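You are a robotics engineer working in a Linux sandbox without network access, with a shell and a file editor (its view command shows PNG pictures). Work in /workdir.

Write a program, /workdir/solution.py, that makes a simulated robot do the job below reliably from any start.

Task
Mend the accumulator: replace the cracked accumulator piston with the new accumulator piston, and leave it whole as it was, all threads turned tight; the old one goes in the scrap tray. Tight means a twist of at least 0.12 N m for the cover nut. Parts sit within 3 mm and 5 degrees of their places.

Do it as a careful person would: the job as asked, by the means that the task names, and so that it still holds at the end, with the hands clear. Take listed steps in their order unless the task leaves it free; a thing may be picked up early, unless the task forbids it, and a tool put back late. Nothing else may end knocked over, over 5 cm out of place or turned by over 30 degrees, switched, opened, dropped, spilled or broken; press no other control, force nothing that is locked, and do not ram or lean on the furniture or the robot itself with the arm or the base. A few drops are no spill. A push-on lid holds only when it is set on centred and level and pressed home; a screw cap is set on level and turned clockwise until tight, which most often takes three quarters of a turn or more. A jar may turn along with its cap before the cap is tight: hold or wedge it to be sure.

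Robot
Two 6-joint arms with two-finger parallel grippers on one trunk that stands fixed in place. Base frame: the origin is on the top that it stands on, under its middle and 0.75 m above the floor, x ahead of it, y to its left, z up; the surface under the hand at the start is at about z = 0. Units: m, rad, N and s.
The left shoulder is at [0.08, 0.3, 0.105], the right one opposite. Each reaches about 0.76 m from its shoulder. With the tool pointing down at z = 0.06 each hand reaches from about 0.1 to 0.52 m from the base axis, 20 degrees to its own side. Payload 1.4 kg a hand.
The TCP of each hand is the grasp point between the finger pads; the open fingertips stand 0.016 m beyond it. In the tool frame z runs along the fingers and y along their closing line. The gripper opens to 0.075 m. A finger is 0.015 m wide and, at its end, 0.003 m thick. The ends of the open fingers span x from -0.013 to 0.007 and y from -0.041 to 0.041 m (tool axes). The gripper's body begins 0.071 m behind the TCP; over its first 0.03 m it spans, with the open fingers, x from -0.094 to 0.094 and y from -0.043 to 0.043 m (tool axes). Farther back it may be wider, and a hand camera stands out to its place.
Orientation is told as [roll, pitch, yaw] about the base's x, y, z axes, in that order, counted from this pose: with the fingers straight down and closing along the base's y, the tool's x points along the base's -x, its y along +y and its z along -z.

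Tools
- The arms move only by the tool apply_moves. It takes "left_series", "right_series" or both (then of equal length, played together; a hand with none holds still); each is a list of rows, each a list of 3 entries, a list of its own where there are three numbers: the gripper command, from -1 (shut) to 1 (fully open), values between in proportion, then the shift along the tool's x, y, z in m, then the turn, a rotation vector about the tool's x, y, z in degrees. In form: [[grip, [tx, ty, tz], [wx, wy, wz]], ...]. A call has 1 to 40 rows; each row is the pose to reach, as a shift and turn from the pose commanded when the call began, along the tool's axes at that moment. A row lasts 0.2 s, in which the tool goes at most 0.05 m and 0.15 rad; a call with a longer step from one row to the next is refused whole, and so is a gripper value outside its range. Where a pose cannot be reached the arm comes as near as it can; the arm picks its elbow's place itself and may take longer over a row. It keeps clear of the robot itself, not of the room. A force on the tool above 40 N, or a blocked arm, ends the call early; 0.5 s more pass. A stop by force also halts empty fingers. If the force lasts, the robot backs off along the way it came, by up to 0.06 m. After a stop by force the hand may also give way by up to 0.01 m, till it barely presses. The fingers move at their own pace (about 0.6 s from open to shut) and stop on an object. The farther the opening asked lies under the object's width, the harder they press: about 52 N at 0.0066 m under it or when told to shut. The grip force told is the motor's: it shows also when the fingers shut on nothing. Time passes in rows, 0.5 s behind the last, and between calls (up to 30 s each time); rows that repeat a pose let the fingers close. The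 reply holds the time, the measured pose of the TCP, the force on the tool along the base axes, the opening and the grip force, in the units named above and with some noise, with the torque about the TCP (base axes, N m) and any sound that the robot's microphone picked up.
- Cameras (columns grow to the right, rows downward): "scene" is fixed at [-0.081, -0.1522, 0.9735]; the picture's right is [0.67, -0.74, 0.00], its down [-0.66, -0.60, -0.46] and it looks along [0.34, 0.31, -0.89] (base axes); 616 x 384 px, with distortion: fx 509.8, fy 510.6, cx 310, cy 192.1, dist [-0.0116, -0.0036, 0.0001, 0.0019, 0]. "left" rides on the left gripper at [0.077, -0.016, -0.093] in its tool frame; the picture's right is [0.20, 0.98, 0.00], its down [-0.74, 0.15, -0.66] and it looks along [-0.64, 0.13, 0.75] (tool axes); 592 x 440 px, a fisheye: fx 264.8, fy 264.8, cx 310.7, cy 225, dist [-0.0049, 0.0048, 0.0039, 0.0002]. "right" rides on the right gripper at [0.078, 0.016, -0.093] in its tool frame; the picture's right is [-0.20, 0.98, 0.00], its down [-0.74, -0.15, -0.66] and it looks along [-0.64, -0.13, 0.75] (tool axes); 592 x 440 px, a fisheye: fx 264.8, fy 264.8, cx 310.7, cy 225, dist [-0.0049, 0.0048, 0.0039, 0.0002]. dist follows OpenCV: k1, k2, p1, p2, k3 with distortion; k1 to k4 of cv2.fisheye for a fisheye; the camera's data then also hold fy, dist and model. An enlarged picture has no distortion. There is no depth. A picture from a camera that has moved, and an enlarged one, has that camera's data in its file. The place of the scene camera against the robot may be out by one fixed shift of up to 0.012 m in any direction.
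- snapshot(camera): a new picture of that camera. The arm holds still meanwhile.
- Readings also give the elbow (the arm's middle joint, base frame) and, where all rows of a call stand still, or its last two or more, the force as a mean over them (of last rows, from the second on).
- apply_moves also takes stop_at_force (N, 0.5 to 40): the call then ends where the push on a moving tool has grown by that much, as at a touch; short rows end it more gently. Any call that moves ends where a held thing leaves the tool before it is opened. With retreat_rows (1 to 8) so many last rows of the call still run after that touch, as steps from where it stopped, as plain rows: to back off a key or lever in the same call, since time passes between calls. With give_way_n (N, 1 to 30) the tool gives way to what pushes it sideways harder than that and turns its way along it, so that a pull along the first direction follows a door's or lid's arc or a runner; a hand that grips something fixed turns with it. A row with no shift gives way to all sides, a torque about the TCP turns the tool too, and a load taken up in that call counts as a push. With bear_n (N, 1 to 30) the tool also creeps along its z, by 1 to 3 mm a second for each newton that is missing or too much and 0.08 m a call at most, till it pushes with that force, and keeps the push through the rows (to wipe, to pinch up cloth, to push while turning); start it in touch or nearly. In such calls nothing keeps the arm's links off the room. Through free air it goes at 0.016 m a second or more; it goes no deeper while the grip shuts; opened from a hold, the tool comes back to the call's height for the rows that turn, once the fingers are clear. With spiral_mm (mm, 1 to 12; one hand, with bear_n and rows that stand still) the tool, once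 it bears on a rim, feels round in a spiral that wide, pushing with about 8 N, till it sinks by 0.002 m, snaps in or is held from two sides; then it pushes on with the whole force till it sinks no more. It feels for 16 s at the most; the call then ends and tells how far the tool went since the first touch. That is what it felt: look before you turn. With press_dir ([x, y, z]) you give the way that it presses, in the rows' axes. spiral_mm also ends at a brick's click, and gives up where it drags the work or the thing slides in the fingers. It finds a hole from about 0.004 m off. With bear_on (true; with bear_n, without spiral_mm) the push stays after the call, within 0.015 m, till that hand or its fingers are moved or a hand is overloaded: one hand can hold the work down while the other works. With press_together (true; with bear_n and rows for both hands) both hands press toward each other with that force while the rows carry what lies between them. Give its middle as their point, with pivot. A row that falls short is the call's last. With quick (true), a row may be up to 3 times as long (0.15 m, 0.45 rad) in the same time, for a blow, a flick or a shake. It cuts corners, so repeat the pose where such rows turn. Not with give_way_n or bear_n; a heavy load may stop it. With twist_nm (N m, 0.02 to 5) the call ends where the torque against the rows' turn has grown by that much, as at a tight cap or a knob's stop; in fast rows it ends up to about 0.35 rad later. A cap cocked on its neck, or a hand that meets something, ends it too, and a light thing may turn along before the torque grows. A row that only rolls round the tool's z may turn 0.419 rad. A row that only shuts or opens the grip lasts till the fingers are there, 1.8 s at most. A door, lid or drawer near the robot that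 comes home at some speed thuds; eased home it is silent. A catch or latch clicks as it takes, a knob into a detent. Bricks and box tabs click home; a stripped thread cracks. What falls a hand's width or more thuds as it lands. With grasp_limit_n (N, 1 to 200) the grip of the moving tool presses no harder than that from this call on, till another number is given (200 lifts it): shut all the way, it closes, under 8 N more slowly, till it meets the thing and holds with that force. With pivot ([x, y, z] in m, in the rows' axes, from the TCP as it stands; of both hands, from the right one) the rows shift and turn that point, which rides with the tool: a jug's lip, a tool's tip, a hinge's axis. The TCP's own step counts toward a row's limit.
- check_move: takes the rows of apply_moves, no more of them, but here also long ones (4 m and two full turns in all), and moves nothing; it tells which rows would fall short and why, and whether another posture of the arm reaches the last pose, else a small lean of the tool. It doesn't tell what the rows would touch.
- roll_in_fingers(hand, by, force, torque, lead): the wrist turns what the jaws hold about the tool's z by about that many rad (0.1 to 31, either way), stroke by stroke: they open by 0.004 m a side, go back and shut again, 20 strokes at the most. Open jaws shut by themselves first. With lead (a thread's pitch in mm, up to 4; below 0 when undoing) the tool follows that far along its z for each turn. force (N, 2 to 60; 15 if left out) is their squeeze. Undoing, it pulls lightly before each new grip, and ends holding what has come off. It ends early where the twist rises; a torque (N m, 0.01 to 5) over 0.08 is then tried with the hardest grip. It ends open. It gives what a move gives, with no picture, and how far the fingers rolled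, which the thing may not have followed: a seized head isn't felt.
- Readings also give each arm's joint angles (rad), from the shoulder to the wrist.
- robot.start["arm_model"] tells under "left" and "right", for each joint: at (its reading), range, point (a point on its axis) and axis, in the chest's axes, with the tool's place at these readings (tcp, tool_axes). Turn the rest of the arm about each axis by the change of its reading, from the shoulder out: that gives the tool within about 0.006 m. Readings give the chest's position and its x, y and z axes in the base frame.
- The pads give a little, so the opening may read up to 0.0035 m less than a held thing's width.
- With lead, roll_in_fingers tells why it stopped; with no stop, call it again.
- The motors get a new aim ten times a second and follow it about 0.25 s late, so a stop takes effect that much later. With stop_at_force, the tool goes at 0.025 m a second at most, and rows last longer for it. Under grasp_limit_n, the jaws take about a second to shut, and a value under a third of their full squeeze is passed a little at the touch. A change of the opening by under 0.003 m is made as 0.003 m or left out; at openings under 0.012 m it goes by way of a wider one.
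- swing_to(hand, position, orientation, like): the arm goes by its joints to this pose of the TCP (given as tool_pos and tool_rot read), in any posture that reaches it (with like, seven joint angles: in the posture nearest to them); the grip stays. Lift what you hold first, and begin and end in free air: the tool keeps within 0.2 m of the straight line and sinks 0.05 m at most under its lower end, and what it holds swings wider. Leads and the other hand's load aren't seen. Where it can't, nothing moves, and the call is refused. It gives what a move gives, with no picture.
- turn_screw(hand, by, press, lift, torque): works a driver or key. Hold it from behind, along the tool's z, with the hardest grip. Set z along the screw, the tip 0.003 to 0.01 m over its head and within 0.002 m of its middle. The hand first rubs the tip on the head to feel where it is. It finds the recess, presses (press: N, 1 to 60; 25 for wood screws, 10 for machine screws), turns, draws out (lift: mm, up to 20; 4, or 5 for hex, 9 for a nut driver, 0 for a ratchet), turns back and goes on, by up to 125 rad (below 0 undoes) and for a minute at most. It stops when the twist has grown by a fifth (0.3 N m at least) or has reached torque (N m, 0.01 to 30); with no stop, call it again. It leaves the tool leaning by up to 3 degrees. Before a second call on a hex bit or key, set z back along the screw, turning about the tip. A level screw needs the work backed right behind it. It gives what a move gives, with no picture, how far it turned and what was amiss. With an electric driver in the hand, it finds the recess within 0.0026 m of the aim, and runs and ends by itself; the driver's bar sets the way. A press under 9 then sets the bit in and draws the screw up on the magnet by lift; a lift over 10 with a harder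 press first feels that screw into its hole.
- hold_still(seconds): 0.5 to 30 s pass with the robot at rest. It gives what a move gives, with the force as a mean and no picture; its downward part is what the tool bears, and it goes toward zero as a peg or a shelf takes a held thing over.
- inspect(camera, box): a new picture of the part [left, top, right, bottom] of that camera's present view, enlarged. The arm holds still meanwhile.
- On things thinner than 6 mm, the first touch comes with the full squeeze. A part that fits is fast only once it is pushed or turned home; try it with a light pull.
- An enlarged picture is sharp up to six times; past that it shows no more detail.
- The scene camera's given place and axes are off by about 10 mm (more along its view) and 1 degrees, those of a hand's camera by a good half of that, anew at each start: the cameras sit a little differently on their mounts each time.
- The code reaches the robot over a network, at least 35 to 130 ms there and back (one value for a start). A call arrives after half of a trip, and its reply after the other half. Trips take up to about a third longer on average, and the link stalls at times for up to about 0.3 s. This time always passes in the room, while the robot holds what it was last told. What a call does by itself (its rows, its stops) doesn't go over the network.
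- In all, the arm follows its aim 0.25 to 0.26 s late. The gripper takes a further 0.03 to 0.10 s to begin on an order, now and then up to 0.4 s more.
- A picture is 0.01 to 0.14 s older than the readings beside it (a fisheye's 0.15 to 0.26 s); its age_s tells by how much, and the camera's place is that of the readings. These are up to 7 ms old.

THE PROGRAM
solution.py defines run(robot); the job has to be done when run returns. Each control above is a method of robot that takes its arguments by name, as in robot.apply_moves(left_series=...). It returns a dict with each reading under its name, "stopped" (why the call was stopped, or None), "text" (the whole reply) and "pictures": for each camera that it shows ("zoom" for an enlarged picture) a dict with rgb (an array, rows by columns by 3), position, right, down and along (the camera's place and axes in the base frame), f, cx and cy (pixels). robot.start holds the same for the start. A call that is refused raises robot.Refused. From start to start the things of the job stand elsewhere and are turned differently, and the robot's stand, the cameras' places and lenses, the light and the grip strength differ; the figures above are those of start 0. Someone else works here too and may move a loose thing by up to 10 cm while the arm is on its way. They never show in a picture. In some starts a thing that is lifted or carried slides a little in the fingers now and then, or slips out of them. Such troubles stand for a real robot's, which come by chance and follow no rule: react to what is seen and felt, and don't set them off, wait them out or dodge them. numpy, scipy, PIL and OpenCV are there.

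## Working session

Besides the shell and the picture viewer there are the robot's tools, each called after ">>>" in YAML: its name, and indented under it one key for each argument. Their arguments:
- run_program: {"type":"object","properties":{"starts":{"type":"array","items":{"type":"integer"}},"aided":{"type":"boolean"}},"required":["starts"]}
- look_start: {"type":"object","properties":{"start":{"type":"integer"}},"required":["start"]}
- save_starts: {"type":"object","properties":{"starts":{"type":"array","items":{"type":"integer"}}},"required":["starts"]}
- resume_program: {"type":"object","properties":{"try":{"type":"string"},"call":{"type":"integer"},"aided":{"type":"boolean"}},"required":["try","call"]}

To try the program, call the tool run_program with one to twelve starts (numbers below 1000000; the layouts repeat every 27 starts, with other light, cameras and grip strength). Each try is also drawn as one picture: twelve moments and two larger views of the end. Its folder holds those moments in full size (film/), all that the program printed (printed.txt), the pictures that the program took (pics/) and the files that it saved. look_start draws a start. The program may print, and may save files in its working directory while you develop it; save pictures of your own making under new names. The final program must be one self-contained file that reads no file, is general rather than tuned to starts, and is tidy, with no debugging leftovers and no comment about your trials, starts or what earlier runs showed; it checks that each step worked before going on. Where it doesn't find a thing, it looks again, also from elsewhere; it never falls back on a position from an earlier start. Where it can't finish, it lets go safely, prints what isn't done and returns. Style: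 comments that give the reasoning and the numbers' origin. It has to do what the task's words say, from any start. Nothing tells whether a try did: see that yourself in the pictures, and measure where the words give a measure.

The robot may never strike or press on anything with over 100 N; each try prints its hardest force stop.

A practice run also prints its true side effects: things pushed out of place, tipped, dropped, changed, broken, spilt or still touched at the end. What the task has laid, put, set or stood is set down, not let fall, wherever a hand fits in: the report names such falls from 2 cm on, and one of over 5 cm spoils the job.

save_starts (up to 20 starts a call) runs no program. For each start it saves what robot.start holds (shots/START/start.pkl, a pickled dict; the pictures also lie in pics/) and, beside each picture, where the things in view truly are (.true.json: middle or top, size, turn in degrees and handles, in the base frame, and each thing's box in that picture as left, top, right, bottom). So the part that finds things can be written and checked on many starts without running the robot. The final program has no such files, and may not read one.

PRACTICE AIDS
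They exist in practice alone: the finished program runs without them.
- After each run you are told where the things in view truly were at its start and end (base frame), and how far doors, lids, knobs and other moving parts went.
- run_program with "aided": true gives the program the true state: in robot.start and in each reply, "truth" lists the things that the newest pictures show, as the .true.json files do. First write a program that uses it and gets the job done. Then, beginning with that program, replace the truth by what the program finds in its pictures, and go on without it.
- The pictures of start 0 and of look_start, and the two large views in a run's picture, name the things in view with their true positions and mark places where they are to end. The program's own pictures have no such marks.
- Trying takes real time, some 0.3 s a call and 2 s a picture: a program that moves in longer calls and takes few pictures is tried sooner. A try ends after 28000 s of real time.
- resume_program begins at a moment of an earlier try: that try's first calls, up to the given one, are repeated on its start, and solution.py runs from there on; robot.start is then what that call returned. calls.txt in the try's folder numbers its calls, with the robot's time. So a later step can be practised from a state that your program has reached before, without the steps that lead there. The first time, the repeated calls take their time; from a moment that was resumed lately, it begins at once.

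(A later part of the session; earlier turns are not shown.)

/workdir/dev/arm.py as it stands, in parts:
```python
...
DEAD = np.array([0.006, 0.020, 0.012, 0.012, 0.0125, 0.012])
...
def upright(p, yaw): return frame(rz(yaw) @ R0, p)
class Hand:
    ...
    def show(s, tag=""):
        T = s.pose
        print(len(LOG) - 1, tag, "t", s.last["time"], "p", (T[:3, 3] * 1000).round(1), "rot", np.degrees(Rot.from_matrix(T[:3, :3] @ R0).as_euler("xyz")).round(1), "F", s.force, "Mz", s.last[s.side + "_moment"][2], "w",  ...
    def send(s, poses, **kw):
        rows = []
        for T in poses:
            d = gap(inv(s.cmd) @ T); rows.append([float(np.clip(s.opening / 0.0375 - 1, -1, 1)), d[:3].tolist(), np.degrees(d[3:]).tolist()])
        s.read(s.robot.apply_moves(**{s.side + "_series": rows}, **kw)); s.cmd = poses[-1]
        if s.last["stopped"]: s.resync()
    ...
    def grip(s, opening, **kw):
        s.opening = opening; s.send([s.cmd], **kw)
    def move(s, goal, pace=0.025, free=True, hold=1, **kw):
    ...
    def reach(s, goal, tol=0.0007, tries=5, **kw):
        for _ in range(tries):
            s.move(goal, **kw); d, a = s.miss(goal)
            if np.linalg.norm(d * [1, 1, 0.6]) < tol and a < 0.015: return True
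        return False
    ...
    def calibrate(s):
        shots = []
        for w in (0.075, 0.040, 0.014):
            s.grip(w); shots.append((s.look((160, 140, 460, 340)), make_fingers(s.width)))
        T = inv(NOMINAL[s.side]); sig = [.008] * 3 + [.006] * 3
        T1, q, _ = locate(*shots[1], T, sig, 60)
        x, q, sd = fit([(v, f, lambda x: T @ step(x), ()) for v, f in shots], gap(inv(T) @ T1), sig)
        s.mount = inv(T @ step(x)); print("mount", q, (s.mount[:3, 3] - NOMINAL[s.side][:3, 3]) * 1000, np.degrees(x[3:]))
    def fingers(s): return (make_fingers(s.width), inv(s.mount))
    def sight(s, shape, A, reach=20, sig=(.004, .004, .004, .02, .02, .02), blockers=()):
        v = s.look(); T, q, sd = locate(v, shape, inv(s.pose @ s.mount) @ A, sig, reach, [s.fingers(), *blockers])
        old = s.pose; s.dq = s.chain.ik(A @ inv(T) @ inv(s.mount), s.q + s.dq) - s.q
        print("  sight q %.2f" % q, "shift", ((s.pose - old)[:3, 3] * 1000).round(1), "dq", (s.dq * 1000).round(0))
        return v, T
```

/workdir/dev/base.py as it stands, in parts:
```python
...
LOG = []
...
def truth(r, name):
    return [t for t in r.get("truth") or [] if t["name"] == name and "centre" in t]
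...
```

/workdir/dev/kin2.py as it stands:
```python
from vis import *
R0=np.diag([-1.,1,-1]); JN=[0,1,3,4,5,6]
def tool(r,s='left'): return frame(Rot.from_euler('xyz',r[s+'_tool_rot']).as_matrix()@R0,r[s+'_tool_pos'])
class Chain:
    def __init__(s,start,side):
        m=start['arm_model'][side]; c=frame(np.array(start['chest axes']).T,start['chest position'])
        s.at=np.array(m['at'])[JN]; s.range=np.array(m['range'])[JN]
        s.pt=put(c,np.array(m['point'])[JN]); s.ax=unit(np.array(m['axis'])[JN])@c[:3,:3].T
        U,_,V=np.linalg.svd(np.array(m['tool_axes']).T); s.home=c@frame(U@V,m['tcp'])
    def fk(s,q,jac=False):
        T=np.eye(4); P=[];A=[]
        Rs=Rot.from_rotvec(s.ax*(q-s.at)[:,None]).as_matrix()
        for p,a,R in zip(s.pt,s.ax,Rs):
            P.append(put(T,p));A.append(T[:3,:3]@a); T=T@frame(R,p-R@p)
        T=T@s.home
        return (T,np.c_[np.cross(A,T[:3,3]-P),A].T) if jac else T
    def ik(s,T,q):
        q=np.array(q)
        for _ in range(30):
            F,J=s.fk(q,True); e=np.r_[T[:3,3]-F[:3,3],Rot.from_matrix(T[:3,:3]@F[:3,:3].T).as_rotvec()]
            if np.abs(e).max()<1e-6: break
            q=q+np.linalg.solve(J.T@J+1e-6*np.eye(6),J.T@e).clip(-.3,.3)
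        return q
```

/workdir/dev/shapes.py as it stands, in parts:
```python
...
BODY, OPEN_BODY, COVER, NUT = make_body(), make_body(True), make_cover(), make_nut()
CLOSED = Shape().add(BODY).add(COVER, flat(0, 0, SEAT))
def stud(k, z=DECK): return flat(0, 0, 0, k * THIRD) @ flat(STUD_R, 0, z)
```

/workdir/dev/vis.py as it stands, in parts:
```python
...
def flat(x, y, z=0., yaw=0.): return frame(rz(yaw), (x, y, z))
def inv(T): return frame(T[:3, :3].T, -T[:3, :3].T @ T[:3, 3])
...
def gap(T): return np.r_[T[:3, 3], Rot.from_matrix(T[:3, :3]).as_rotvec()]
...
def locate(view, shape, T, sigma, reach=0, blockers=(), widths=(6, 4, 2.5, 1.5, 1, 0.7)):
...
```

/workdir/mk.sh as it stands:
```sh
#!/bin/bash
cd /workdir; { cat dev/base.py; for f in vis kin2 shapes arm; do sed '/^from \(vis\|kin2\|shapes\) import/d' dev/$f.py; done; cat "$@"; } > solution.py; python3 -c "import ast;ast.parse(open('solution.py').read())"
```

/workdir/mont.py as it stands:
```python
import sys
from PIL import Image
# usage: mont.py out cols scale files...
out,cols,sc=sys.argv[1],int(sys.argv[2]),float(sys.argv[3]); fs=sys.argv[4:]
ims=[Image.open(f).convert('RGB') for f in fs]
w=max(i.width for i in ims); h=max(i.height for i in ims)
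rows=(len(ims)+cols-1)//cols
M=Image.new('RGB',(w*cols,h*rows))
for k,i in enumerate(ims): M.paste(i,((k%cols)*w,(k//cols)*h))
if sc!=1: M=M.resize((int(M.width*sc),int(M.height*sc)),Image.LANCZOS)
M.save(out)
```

>>> run_program:
  starts: [6]
  aided: true

```text
start 6: the program ran to its end; ended at 117 s after 40 calls; force stops 0; side effects: none; picture: runs/008_start6/film.png
truly, at the start (base frame, m): new accumulator piston middle [0.348, -0.027, 0.022], turned -148.0 degrees; accumulator cover middle [0.248, 0.08, 0.067], turned -90.0 degrees; cover nut middle [0.288, 0.08, 0.065], turned -90.0 degrees; cover nut middle [0.208, 0.126, 0.065], turned -90.0 degrees; cover nut middle [0.209, 0.034, 0.065], turned -90.0 degrees; scrap tray top [0.217, -0.083, 0.004], turned -157.0 degrees; pump cover middle [0.31, -0.35, 0.012], turned -90.0 degrees; leaflet middle [0.542, 0.11, 0.133], turned -95.0 degrees; outer rotor middle [0.2, -0.375, 0.006], turned -90.0 degrees; leaflet middle [0.564, -0.52, 0.133], turned -90.0 degrees; pump dowel middle [0.355, -0.555, 0.017], turned -90.0 degrees; pump body middle [0.235, -0.52, 0.018], turned -90.0 degrees; scrap tray middle [0.217, -0.083, 0.014], turned -157.0 degrees; pump dowel middle [0.355, -0.595, 0.017], turned -90.0 degrees; inner rotor middle [0.365, 0.6, 0.028], turned -92.0 degrees; pump screw middle [0.355, -0.635, 0.014], turned -90.0 degrees
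truly, at the end (base frame, m): new accumulator piston middle [0.348, -0.027, 0.022], turned -148.0 degrees; accumulator cover middle [0.248, 0.08, 0.067], turned -90.0 degrees; cover nut middle [0.288, 0.08, 0.065], turned -83.0 degrees; cover nut middle [0.208, 0.126, 0.065], turned -90.0 degrees; cover nut middle [0.208, 0.034, 0.065], turned -90.0 degrees; scrap tray top [0.217, -0.083, 0.004], turned -157.0 degrees; pump cover middle [0.31, -0.35, 0.012], turned -90.0 degrees; scrap tray middle [0.217, -0.083, 0.014], turned -157.0 degrees; outer rotor middle [0.2, -0.375, 0.006], turned -90.0 degrees; leaflet middle [0.542, 0.11, 0.133], turned -95.0 degrees; leaflet middle [0.564, -0.52, 0.133], turned -90.0 degrees; pump dowel middle [0.355, -0.555, 0.017], turned -90.0 degrees; pump body middle [0.235, -0.52, 0.018], turned -90.0 degrees; pump dowel middle [0.355, -0.595, 0.017], turned -90.0 degrees; pump screw middle [0.355, -0.635, 0.014], turned -90.0 degrees; pump screw middle [0.355, -0.675, 0.014], turned -90.0 degrees
Mz -0.03 w 0.0301 0.1 
  sight q 0.83 shift [-0.   2.1 -0.7] dq [ 30. -26.  22. -29.  45.  57.]
24  t 22.1 p [287.9  80.4  93.7] rot [ -0.1   0.1 -29.9] F [ 1.1 -0.7 -0.1] Mz 0.02 w 0.0301 0.0 
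  sight q 0.83 shift [ 1.9  0.4 -0.2] dq [ 26. -27.  24. -36.  46.  57.]
27  t 24.4 p [288.2  80.4  76.9] rot [  0.2   0.1 -30. ] F [ 5.6 -3.4  1.4] Mz 0.01 w 0.0301 0.1 
  sight q 0.84 shift [-0.6  0.7 -0.2] dq [ 24. -27.  24. -32.  43.  57.]
33  t 29.4 p [288.4  79.4  77.3] rot [  0.   -0.2 -30.1] F [ 2.5 -1.8  1.7] Mz -0.02 w 0.0301 0.1 
  sight q 0.82 shift [-0.2 -0.4  0.6] dq [ 25. -27.  23. -31.  43.  58.]
34  t 29.4 p [288.1  79.   77.9] rot [ -0.   -0.2 -30.2] F [ 2.5 -1.8  1.7] Mz -0.02 w 0.0301 0.1 
['time: 111.8', 'fingers rolled: -0.559', 'strokes: 2', 'stopped: the grip shut on nothing']
35  t 111.8 p [290.8  80.8  99.2] rot [-1.8 -0.7 77.1] F [0.9 0.  1.6] Mz -0.04 w 0.0 40.9 the grip shut on nothing
  sight q 0.84 shift [0.  1.1 1.2] dq [ 21. -34.  26. -31.  41.  55.]
36  t 111.8 p [290.8  81.9 100.4] rot [-2.  -0.5 77.1] F [0.9 0.  1.6] Mz -0.04 w 0.0 40.9 the grip shut on nothing
      cover nut [0.288, 0.08, 0.065] -83.0 0 [0.059, 0.07]
      cover nut [0.208, 0.126, 0.065] -90.0 0 [0.059, 0.07]
      cover nut [0.208, 0.034, 0.065] -90.0 0 [0.059, 0.07]
['time: 114.1', 'fingers rolled: 0.0', 'strokes: 0', 'stopped: the jaws are shut, and hold nothing']
37  t 114.1 p [290.6  81.9 100.3] rot [-1.9 -0.5 77.1] F [ 1.1 -0.7  1.6] Mz -0.07 w 0.0 41.0 the jaws are shut, and hold nothing
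  sight q 0.83 shift [ 0.  0. -0.] dq [ 22. -37.  28. -34.  42.  56.]
38  t 114.1 p [290.6  81.9 100.3] rot [-2.  -0.5 77.1] F [ 1.1 -0.7  1.6] Mz -0.07 w 0.0 41.0 the jaws are shut, and hold nothing
      cover nut [0.288, 0.08, 0.065] -83.0 0 [0.059, 0.07]
      cover nut [0.208, 0.126, 0.065] -90.0 0 [0.059, 0.07]
      cover nut [0.208, 0.034, 0.065] -90.0 0 [0.059, 0.07]
['time: 116.5', 'fingers rolled: 0.0', 'strokes: 0', 'stopped: the jaws are shut, and hold nothing']
39  t 116.5 p [290.4  81.9 100. ] rot [-2.  -0.5 77.1] F [1.8 0.  1.1] Mz -0.03 w 0.0 41.2 the jaws are shut, and hold nothing
  sight q 0.84 shift [ 0.  -0.   0.1] dq [ 22. -36.  27. -33.  43.  56.]
40  t 116.5 p [290.4  81.9 100.1] rot [-2.  -0.5 77.1] F [1.8 0.  1.1] Mz -0.03 w 0.0 41.2 the jaws are shut, and hold nothing
      cover nut [0.288, 0.08, 0.065] -83.0 0 [0.059, 0.07]
      cover nut [0.208, 0.126, 0.065] -90.0 0 [0.059, 0.07]
      cover nut [0.208, 0.034, 0.065] -90.0 0 [0.059, 0.07]
```

```bash
cd /workdir; head -12 runs/008_start6/printed.txt; cat runs/008_start6/calls.txt | tail -8; P=runs/008_start6; python3 mont.py v/a.png 4 0.75 $(ls $P/pics/*zoom.png | sed -n '9,10p') $P/film/0[3-8]*.png
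```

```text
2  t 4.5 p [232.3  79.1 131.4] rot [ -0.4   0.8 -51.4] F [-4.1  4.  -3.1] Mz 0.05 w 0.075 0.0 
mount 0.8796229949736136 [ 0.9177 -2.7949 -1.873 ] [ 0.33   -0.0725 -0.5085]
  sight q 0.84 shift [-0.6 -4.4  1.8] dq [ 29. -23.  14. -29.  46.  61.]
15  t 13.7 p [236.7  80.6 125.1] rot [  0.1   0.  -51.3] F [-1.5  2.2 -1. ] Mz -0.03 w 0.0301 0.0 
  sight q 0.83 shift [-1.6 -0.8 -0.2] dq [ 34. -25.  17. -30.  43.  61.]
21  t 19.9 p [290.1  78.8  98.8] rot [ -0.1  -0.4 -30. ] F [ 3.8 -4.7  1.5] Mz -0.03 w 0.0301 0.1 
  sight q 0.83 shift [-0.   2.1 -0.7] dq [ 30. -26.  22. -29.  45.  57.]
24  t 22.1 p [287.9  80.4  93.7] rot [ -0.1   0.1 -29.9] F [ 1.1 -0.7 -0.1] Mz 0.02 w 0.0301 0.0 
  sight q 0.83 shift [ 1.9  0.4 -0.2] dq [ 26. -27.  24. -36.  46.  57.]
27  t 24.4 p [288.2  80.4  76.9] rot [  0.2   0.1 -30. ] F [ 5.6 -3.4  1.4] Mz 0.01 w 0.0301 0.1 
  sight q 0.84 shift [-0.6  0.7 -0.2] dq [ 24. -27.  24. -32.  43.  57.]
33  t 29.4 p [288.4  79.4  77.3] rot [  0.   -0.2 -30.1] F [ 2.5 -1.8  1.7] Mz -0.02 w 0.0301 0.1 
33 29.4 s apply_moves
34 29.5 s inspect
35 111.8 s roll_in_fingers
36 111.8 s inspect
37 114.1 s roll_in_fingers
38 114.2 s inspect
39 116.5 s roll_in_fingers
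40 116.6 s inspect
```

View /workdir/v/a.png

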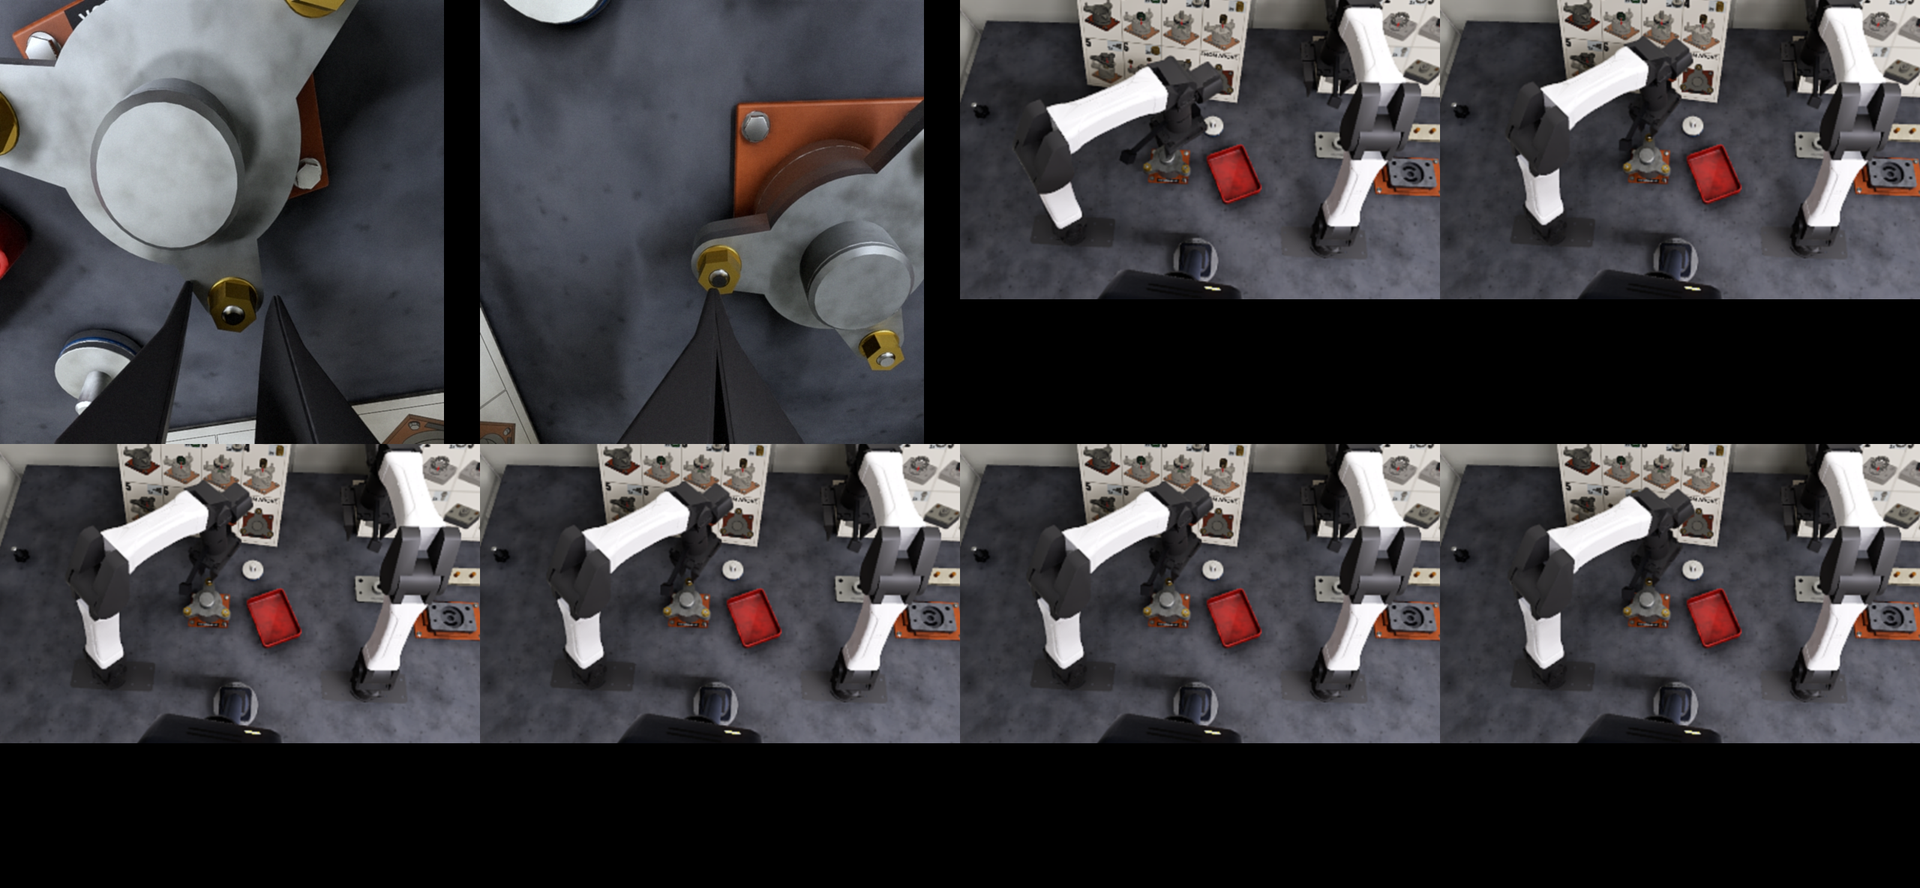

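```bash
cd /workdir; cat >> dev/arm.py <<'E'
def tell(r, name="cover nut"):
    for t in truth(r, name): print("     ", name, t["centre"], t["yaw"], t["tilt"], t["foot_top_z"])
def checkpoint(name, *objs):
    hands = [o for o in objs if isinstance(o, Hand)]; keep = [h.robot for h in hands]
    for h in hands: h.robot = None
    pickle.dump([o.__dict__ if isinstance(o, Hand) else o for o in objs], open(f"ck_{name}.pkl", "wb")); print("CHECKPOINT", name, len(LOG) - 1)
    for h, r in zip(hands, keep): h.robot = r
E
cat > dev/e6.py <<'E'
def roll(h, p, y0, y1, z0, z1, **kw):
    n = int(np.ceil(abs(y1 - y0) / 0.11)); qs = [h.q]
    for k in range(1, n + 1): qs.append(h.chain.ik(upright([p[0], p[1], z0 + (z1 - z0) * k / n], y0 + (y1 - y0) * k / n), qs[-1] + h.dq) - h.dq)
    qs = np.array(qs); way = np.clip(np.gradient(qs, axis=0)[1:] / 0.002, -1, 1)
    poses = [h.chain.fk(q) for q in np.clip(qs[1:] + h.centre + way * DEAD, *h.chain.range.T)]
    h.send(poses + poses[-1:], **kw)
def main(robot):
    h = Hand(robot, "left")
    n = np.array([t["centre"] for t in truth(robot.start, "cover nut")]); c = n.mean(0) * [1, 1, 0]
    A = flat(*c); yaw = np.arctan2(c[1] - 0.3, c[0] - 0.06)
    h.move(upright([0.33, 0.28, 0.14], 0))
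    h.move(upright(c + [0, 0, 0.135], yaw)); h.show()
    h.calibrate(); h.grip(0.03)
    h.sight(CLOSED, A, 70, (.015, .015, .015, .08, .08, .08))
    p = (A @ stud(0))[:3, 3]; y0 = np.radians(-120); y1 = np.radians(0)
    for z in (0.036, 0.0185):
        h.reach(upright(p + [0, 0, z], y0)); h.show()
        h.sight(CLOSED, A)
    z = 0.0775
    def nut(z):
        v, T = h.sight(CLOSED, A)
        best = max((locate(v, NUT, T @ stud(0, zz) @ flat(0, 0, 0, a), (.0003, .0003, .003, .01, .01, .3), 0, [h.fingers()]) for zz in (z - 0.0185, z - 0.016) for a in (0, .35, .7)), key=lambda r: r[1])
        N = inv(T) @ best[0]; print("   nut q %.2f" % best[1], (N[:3, 3] * 1000).round(2), np.degrees(gap(N)[3:]).round(1), truth(LOG[-1][2], "cover nut")[0])
        return N[2, 3]
    for k in range(8):
        h.reach(upright([p[0], p[1], z], y0), tol=0.001, tries=2); h.show("before")
        h.grip(0); h.show("shut")
        roll(h, p, y0, y1, z, z + 0.0006); h.show("rolled")
        h.grip(0.028); h.show("open")
        z = nut(z) + 0.0185
        roll(h, p, y1, y0, z, z); h.show("back")
        h.sight(CLOSED, A)
    checkpoint("a", h, A)
E
./mk.sh dev/e6.py
```

```text
(no output)
```

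>>> run_program:
  starts: [6]
  aided: true

```text
start 6: the program ran to its end; ended at 124 s after 80 calls; force stops 0; side effects: cover nut is still touched; picture: runs/009_start6/film.png
truly, at the start (base frame, m): new accumulator piston middle [0.348, -0.027, 0.022], turned -148.0 degrees; accumulator cover middle [0.248, 0.08, 0.067], turned -90.0 degrees; cover nut middle [0.288, 0.08, 0.065], turned -90.0 degrees; cover nut middle [0.208, 0.126, 0.065], turned -90.0 degrees; cover nut middle [0.209, 0.034, 0.065], turned -90.0 degrees; scrap tray top [0.217, -0.083, 0.004], turned -157.0 degrees; pump cover middle [0.31, -0.35, 0.012], turned -90.0 degrees; leaflet middle [0.542, 0.11, 0.133], turned -95.0 degrees; outer rotor middle [0.2, -0.375, 0.006], turned -90.0 degrees; leaflet middle [0.564, -0.52, 0.133], turned -90.0 degrees; pump dowel middle [0.355, -0.555, 0.017], turned -90.0 degrees; pump body middle [0.235, -0.52, 0.018], turned -90.0 degrees; scrap tray middle [0.217, -0.083, 0.014], turned -157.0 degrees; pump dowel middle [0.355, -0.595, 0.017], turned -90.0 degrees; inner rotor middle [0.365, 0.6, 0.028], turned -92.0 degrees; pump screw middle [0.355, -0.635, 0.014], turned -90.0 degrees
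truly, at the end (base frame, m): new accumulator piston middle [0.348, -0.027, 0.022], turned -148.0 degrees; accumulator cover middle [0.248, 0.08, 0.067], turned -90.0 degrees; cover nut middle [0.288, 0.08, 0.067], turned 28.0 degrees; cover nut middle [0.208, 0.126, 0.065], turned -90.0 degrees; cover nut middle [0.208, 0.034, 0.065], turned -90.0 degrees; scrap tray top [0.217, -0.083, 0.004], turned -157.0 degrees; pump cover middle [0.31, -0.35, 0.012], turned -90.0 degrees; scrap tray middle [0.217, -0.083, 0.014], turned -157.0 degrees; outer rotor middle [0.2, -0.375, 0.006], turned -90.0 degrees; leaflet middle [0.542, 0.11, 0.133], turned -95.0 degrees; leaflet middle [0.564, -0.52, 0.133], turned -90.0 degrees; pump dowel middle [0.355, -0.555, 0.017], turned -90.0 degrees; pump body middle [0.235, -0.52, 0.018], turned -90.0 degrees; pump dowel middle [0.355, -0.595, 0.017], turned -90.0 degrees; pump screw middle [0.355, -0.635, 0.014], turned -90.0 degrees; pump screw middle [0.355, -0.675, 0.014], turned -90.0 degrees
 115.4 p [288.9  78.6  81.9] rot [-0.4 -0.1 -0.4] F [-0.5  1.   0.4] Mz 0.01 w 0.0282 0.1 
  sight q 0.84 shift [-0.3  1.4 -0.5] dq [ 29. -28.  24. -33.  45.  56.]
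   nut q 0.71 [53.07  0.08 62.28] [ 0.   0.1 29.4] {'name': 'cover nut', 'centre': [0.288, 0.08, 0.067], 'size': [0.019, 0.019, 0.011], 'yaw': 29.0, 'tilt': 0, 'foot_top_z': [0.062, 0.073]}
75 back t 120.5 p [287.7  77.5  80.2] rot [   0.4   -0.2 -119.4] F [ 4.7 -4.1  1.1] Mz 0.06 w 0.0282 0.1 
  sight q 0.83 shift [-0.4  0.   0.5] dq [ 26. -29.  22. -33.  41.  72.]
78 before t 122.7 p [288.7  77.2  80.2] rot [   0.3   -0.4 -120.5] F [ 1.4 -1.4  1.1] Mz 0.02 w 0.0282 0.1 
79 shut t 123.7 p [286.5  78.4  80.2] rot [  -0.2   -0.4 -120.5] F [ 1.7  0.4 -0.1] Mz 0.1 w 0.0174 52.6 
Traceback (most recent call last):
  File "solution.py", line 49, in run
    main(Rec(robot))
    ~~~~^^^^^^^^^^^^
  File "solution.py", line 379, in main
    roll(h, p, y0, y1, z, z + 0.0006); h.show("rolled")
    ~~~~^^^^^^^^^^^^^^^^^^^^^^^^^^^^^
  File "solution.py", line 357, in roll
    h.send(poses + poses[-1:], **kw)
    ~~~~~~^^^^^^^^^^^^^^^^^^^^^^^^^^
  File "solution.py", line 304, in send
    s.read(s.robot.apply_moves(**{s.side + "_series": rows}, **kw)); s.cmd = poses[-1]
           ~~~~~~~~~~~~~~~~~~~^^^^^^^^^^^^^^^^^^^^^^^^^^^^^^^^^^^^
  File "solution.py", line 15, in f
    r = getattr(s._r, n)(**kw)
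Refused: row 1 steps farther than a row can; nothing moved
Traceback (most recent call last):
  File "solution.py", line 49, in run
    main(Rec(robot))
    ~~~~^^^^^^^^^^^^
  File "solution.py", line 379, in main
    roll(h, p, y0, y1, z, z + 0.0006); h.show("rolled")
    ~~~~^^^^^^^^^^^^^^^^^^^^^^^^^^^^^
  File "solution.py", line 357, in roll
    h.send(poses + poses[-1:], **kw)
    ~~~~~~^^^^^^^^^^^^^^^^^^^^^^^^^^
  File "solution.py", line 304, in send
    s.read(s.robot.apply_moves(**{s.side + "_series": rows}, **kw)); s.cmd = poses[-1]
           ~~~~~~~~~~~~~~~~~~~^^^^^^^^^^^^^^^^^^^^^^^^^^^^^^^^^^^^
  File "solution.py", line 15, in f
    r = getattr(s._r, n)(**kw)
Refused: row 1 steps farther than a row can; nothing moved
```

```bash
cd /workdir; grep -v sight runs/009_start6/printed.txt | cut -c1-230 | sed "s/'name': 'cover nut', //; s/'size'.*'yaw'/yaw/" | head -42
```

```text
2  t 4.6 p [232.1  78.9 131.2] rot [ -0.5   0.9 -51.3] F [-3.8  3.6 -2.8] Mz 0.05 w 0.075 0.0 
mount 0.8815954867344523 [ 0.9037 -2.7894 -1.8674] [ 0.3329 -0.0768 -0.5126]
13  t 15.2 p [288.4  80.   95. ] rot [  -0.    -0.  -120.2] F [0.6 0.1 1.2] Mz -0.08 w 0.0301 0.1 
19  t 20.3 p [290.4  78.8  78.3] rot [   0.8    0.  -120. ] F [-1.8  1.9  1.1] Mz -0.09 w 0.0301 0.1 
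22 before t 22.5 p [288.6  79.2  77.2] rot [   0.3   -0.1 -120. ] F [ 0.3  2.3 -2.2] Mz 0.01 w 0.0301 0.0 
23 shut t 23.5 p [287.6  79.9  77.2] rot [  -0.1   -0.2 -120. ] F [-1.5  1.1 -0.5] Mz -0.01 w 0.0174 52.9 
24 rolled t 28.2 p [288.1  79.   78.2] rot [-0.5  0.1 -0.8] F [ 5.8 -5.   2.2] Mz -0.06 w 0.0174 53.9 
25 open t 29.6 p [287.6  78.7  78.2] rot [-0.5  0.2 -0.6] F [-2.3  0.8 -1.3] Mz -0.03 w 0.0285 0.1 
   nut q 0.75 [53.04  0.17 59.21] [-0.1  0.1 30.7] {'centre': [0.288, 0.08, 0.065], yaw: 29.0, 'tilt': 0, 'foot_top_z': [0.059, 0.07]}
27 back t 34.8 p [286.9  79.   76.8] rot [   0.     0.  -119.9] F [ 5.4 -3.4  1.4] Mz 0.06 w 0.0285 0.1 
30 before t 37.1 p [287.6  79.   76.4] rot [  -0.1    0.1 -120.2] F [-1.8  3.2  2.1] Mz -0.08 w 0.0285 0.0 
31 shut t 38.0 p [287.1  79.7  76.5] rot [  -0.4    0.1 -120. ] F [-1.3  3.3  0.3] Mz -0.03 w 0.0174 52.8 
32 rolled t 42.8 p [289.8  79.   77.8] rot [-0.6 -0.2 -0.5] F [ 4.2 -4.1  1.8] Mz -0.08 w 0.0174 53.0 
33 open t 44.2 p [289.2  78.6  77.8] rot [-0.6 -0.1 -0.5] F [-0.4 -1.1 -0.5] Mz 0.0 w 0.0275 0.0 
   nut q 0.73 [53.09  0.07 59.34] [-0.   0.1 28.1] {'centre': [0.288, 0.08, 0.065], yaw: 149.0, 'tilt': 0, 'foot_top_z': [0.06, 0.071]}
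35 back t 49.3 p [288.4  79.9  77.2] rot [  -0.1   -0.  -119.5] F [ 4.1 -3.   0.5] Mz 0.08 w 0.0275 0.1 
38 before t 51.5 p [288.   79.3  77.1] rot [  -0.1   -0.4 -119.8] F [ 0.8 -2.6 -0.9] Mz -0.07 w 0.0275 0.0 
39 shut t 52.4 p [287.2  79.5  77.1] rot [  -0.2   -0.4 -119.8] F [ 1.8 -2.2 -0.2] Mz -0.04 w 0.0178 53.0 
40 rolled t 57.2 p [289.7  78.9  78. ] rot [-0.7 -0.2 -0.4] F [ 3.5 -5.1  1.2] Mz -0.1 w 0.0178 53.4 
41 open t 58.6 p [289.   78.3  77.8] rot [-0.7 -0.1 -0.4] F [0.3 0.3 0.2] Mz -0.03 w 0.0277 0.0 
   nut q 0.74 [53.06  0.19 60.15] [-0.1  0.2 29.9] {'centre': [0.288, 0.08, 0.066], yaw: -92.0, 'tilt': 0, 'foot_top_z': [0.06, 0.071]}
43 back t 63.7 p [288.3  78.1  79.3] rot [   0.4   -0.1 -119.8] F [ 4.5 -5.6  0.9] Mz 0.12 w 0.0277 0.1 
46 before t 65.9 p [287.6  78.3  77.5] rot [   0.2   -0.2 -119.9] F [ 2.1 -0.9  1.2] Mz -0.06 w 0.0277 0.1 
47 shut t 66.9 p [286.8  78.7  77.4] rot [   0.    -0.3 -119.8] F [ 3.7 -2.8  2.6] Mz 0.01 w 0.0174 53.0 
48 rolled t 71.6 p [290.4  78.6  79. ] rot [-0.6 -0.5 -0.6] F [ 2.9 -2.1 -0.2] Mz -0.06 w 0.0174 53.2 
49 open t 72.6 p [290.3  78.3  79. ] rot [-0.5 -0.4  0.2] F [ 2.9 -3.2  0.3] Mz -0.06 w 0.0275 0.1 
   nut q 0.72 [53.05  0.1  60.27] [-0.   0.1 27.9] {'centre': [0.288, 0.08, 0.066], yaw: 27.0, 'tilt': 0, 'foot_top_z': [0.061, 0.072]}
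51 back t 77.7 p [289.5  80.4  79.4] rot [   0.3   -0.1 -119.7] F [ 4.3 -3.4  1.1] Mz 0.06 w 0.0275 0.0 
54 before t 79.9 p [287.2  78.4  78.3] rot [   0.2   -0.3 -120.1] F [-2.3  4.1 -1.8] Mz -0.06 w 0.0275 0.0 
55 shut t 80.9 p [286.3  78.7  78.1] rot [   0.    -0.3 -120. ] F [-0.7  3.3 -1. ] Mz -0.12 w 0.0174 52.8 
56 rolled t 85.7 p [290.7  78.9  79.3] rot [-0.4 -0.3 -0.3] F [ 4.6 -4.4  1.9] Mz -0.03 w 0.0174 53.0 
57 open t 86.6 p [289.4  79.3  78.7] rot [-0.4 -0.3  0.3] F [ 4.9 -3.4  2.7] Mz -0.05 w 0.0285 0.0 
   nut q 0.69 [53.02 -0.   61.32] [ 0.1 -0.1 -6.9] {'centre': [0.288, 0.08, 0.067], yaw: 147.0, 'tilt': 0, 'foot_top_z': [0.061, 0.072]}
59 back t 91.7 p [289.1  79.7  80.8] rot [   0.5   -0.2 -119.8] F [ 4.4 -5.1  0.6] Mz 0.03 w 0.0285 0.0 
62 before t 93.9 p [289.6  79.   80.7] rot [   0.6   -0.5 -119.8] F [ 2.2 -2.4  0.2] Mz 0.02 w 0.0285 0.0 
63 shut t 94.8 p [287.1  79.8  80.7] rot [  -0.1   -0.5 -119.7] F [ 0.1 -1.3 -0.6] Mz 0.0 w 0.0141 53.3 
64 rolled t 99.6 p [289.8  78.9  81.5] rot [-0.6 -0.3 -0. ] F [ 6.  -4.1  2.4] Mz -0.09 w 0.0141 52.8 
65 open t 100.9 p [289.1  78.4  81.6] rot [-0.6 -0.2 -0. ] F [-0.3 -0.3  0.1] Mz -0.02 w 0.0282 0.0 
   nut q 0.69 [53.09  0.03 61.89] [-0.   0.2 29.1] {'centre': [0.288, 0.08, 0.067], yaw: -91.0, 'tilt': 0, 'foot_top_z': [0.061, 0.072]}
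67 back t 106.1 p [287.9  78.9  80.3] rot [   0.1   -0.1 -119.8] F [ 3.4 -3.5  0. ] Mz 0.08 w 0.0282 0.1 
70 before t 108.3 p [288.7  78.1  80.4] rot [   0.4   -0.2 -119.9] F [ 2.1 -3.5  1.2] Mz -0.06 w 0.0282 0.0 
71 shut t 109.3 p [287.3  79.9  80.9] rot [   0.2   -0.2 -119.7] F [ 3.4 -2.8  0.9] Mz -0.01 w 0.0142 53.2 
```

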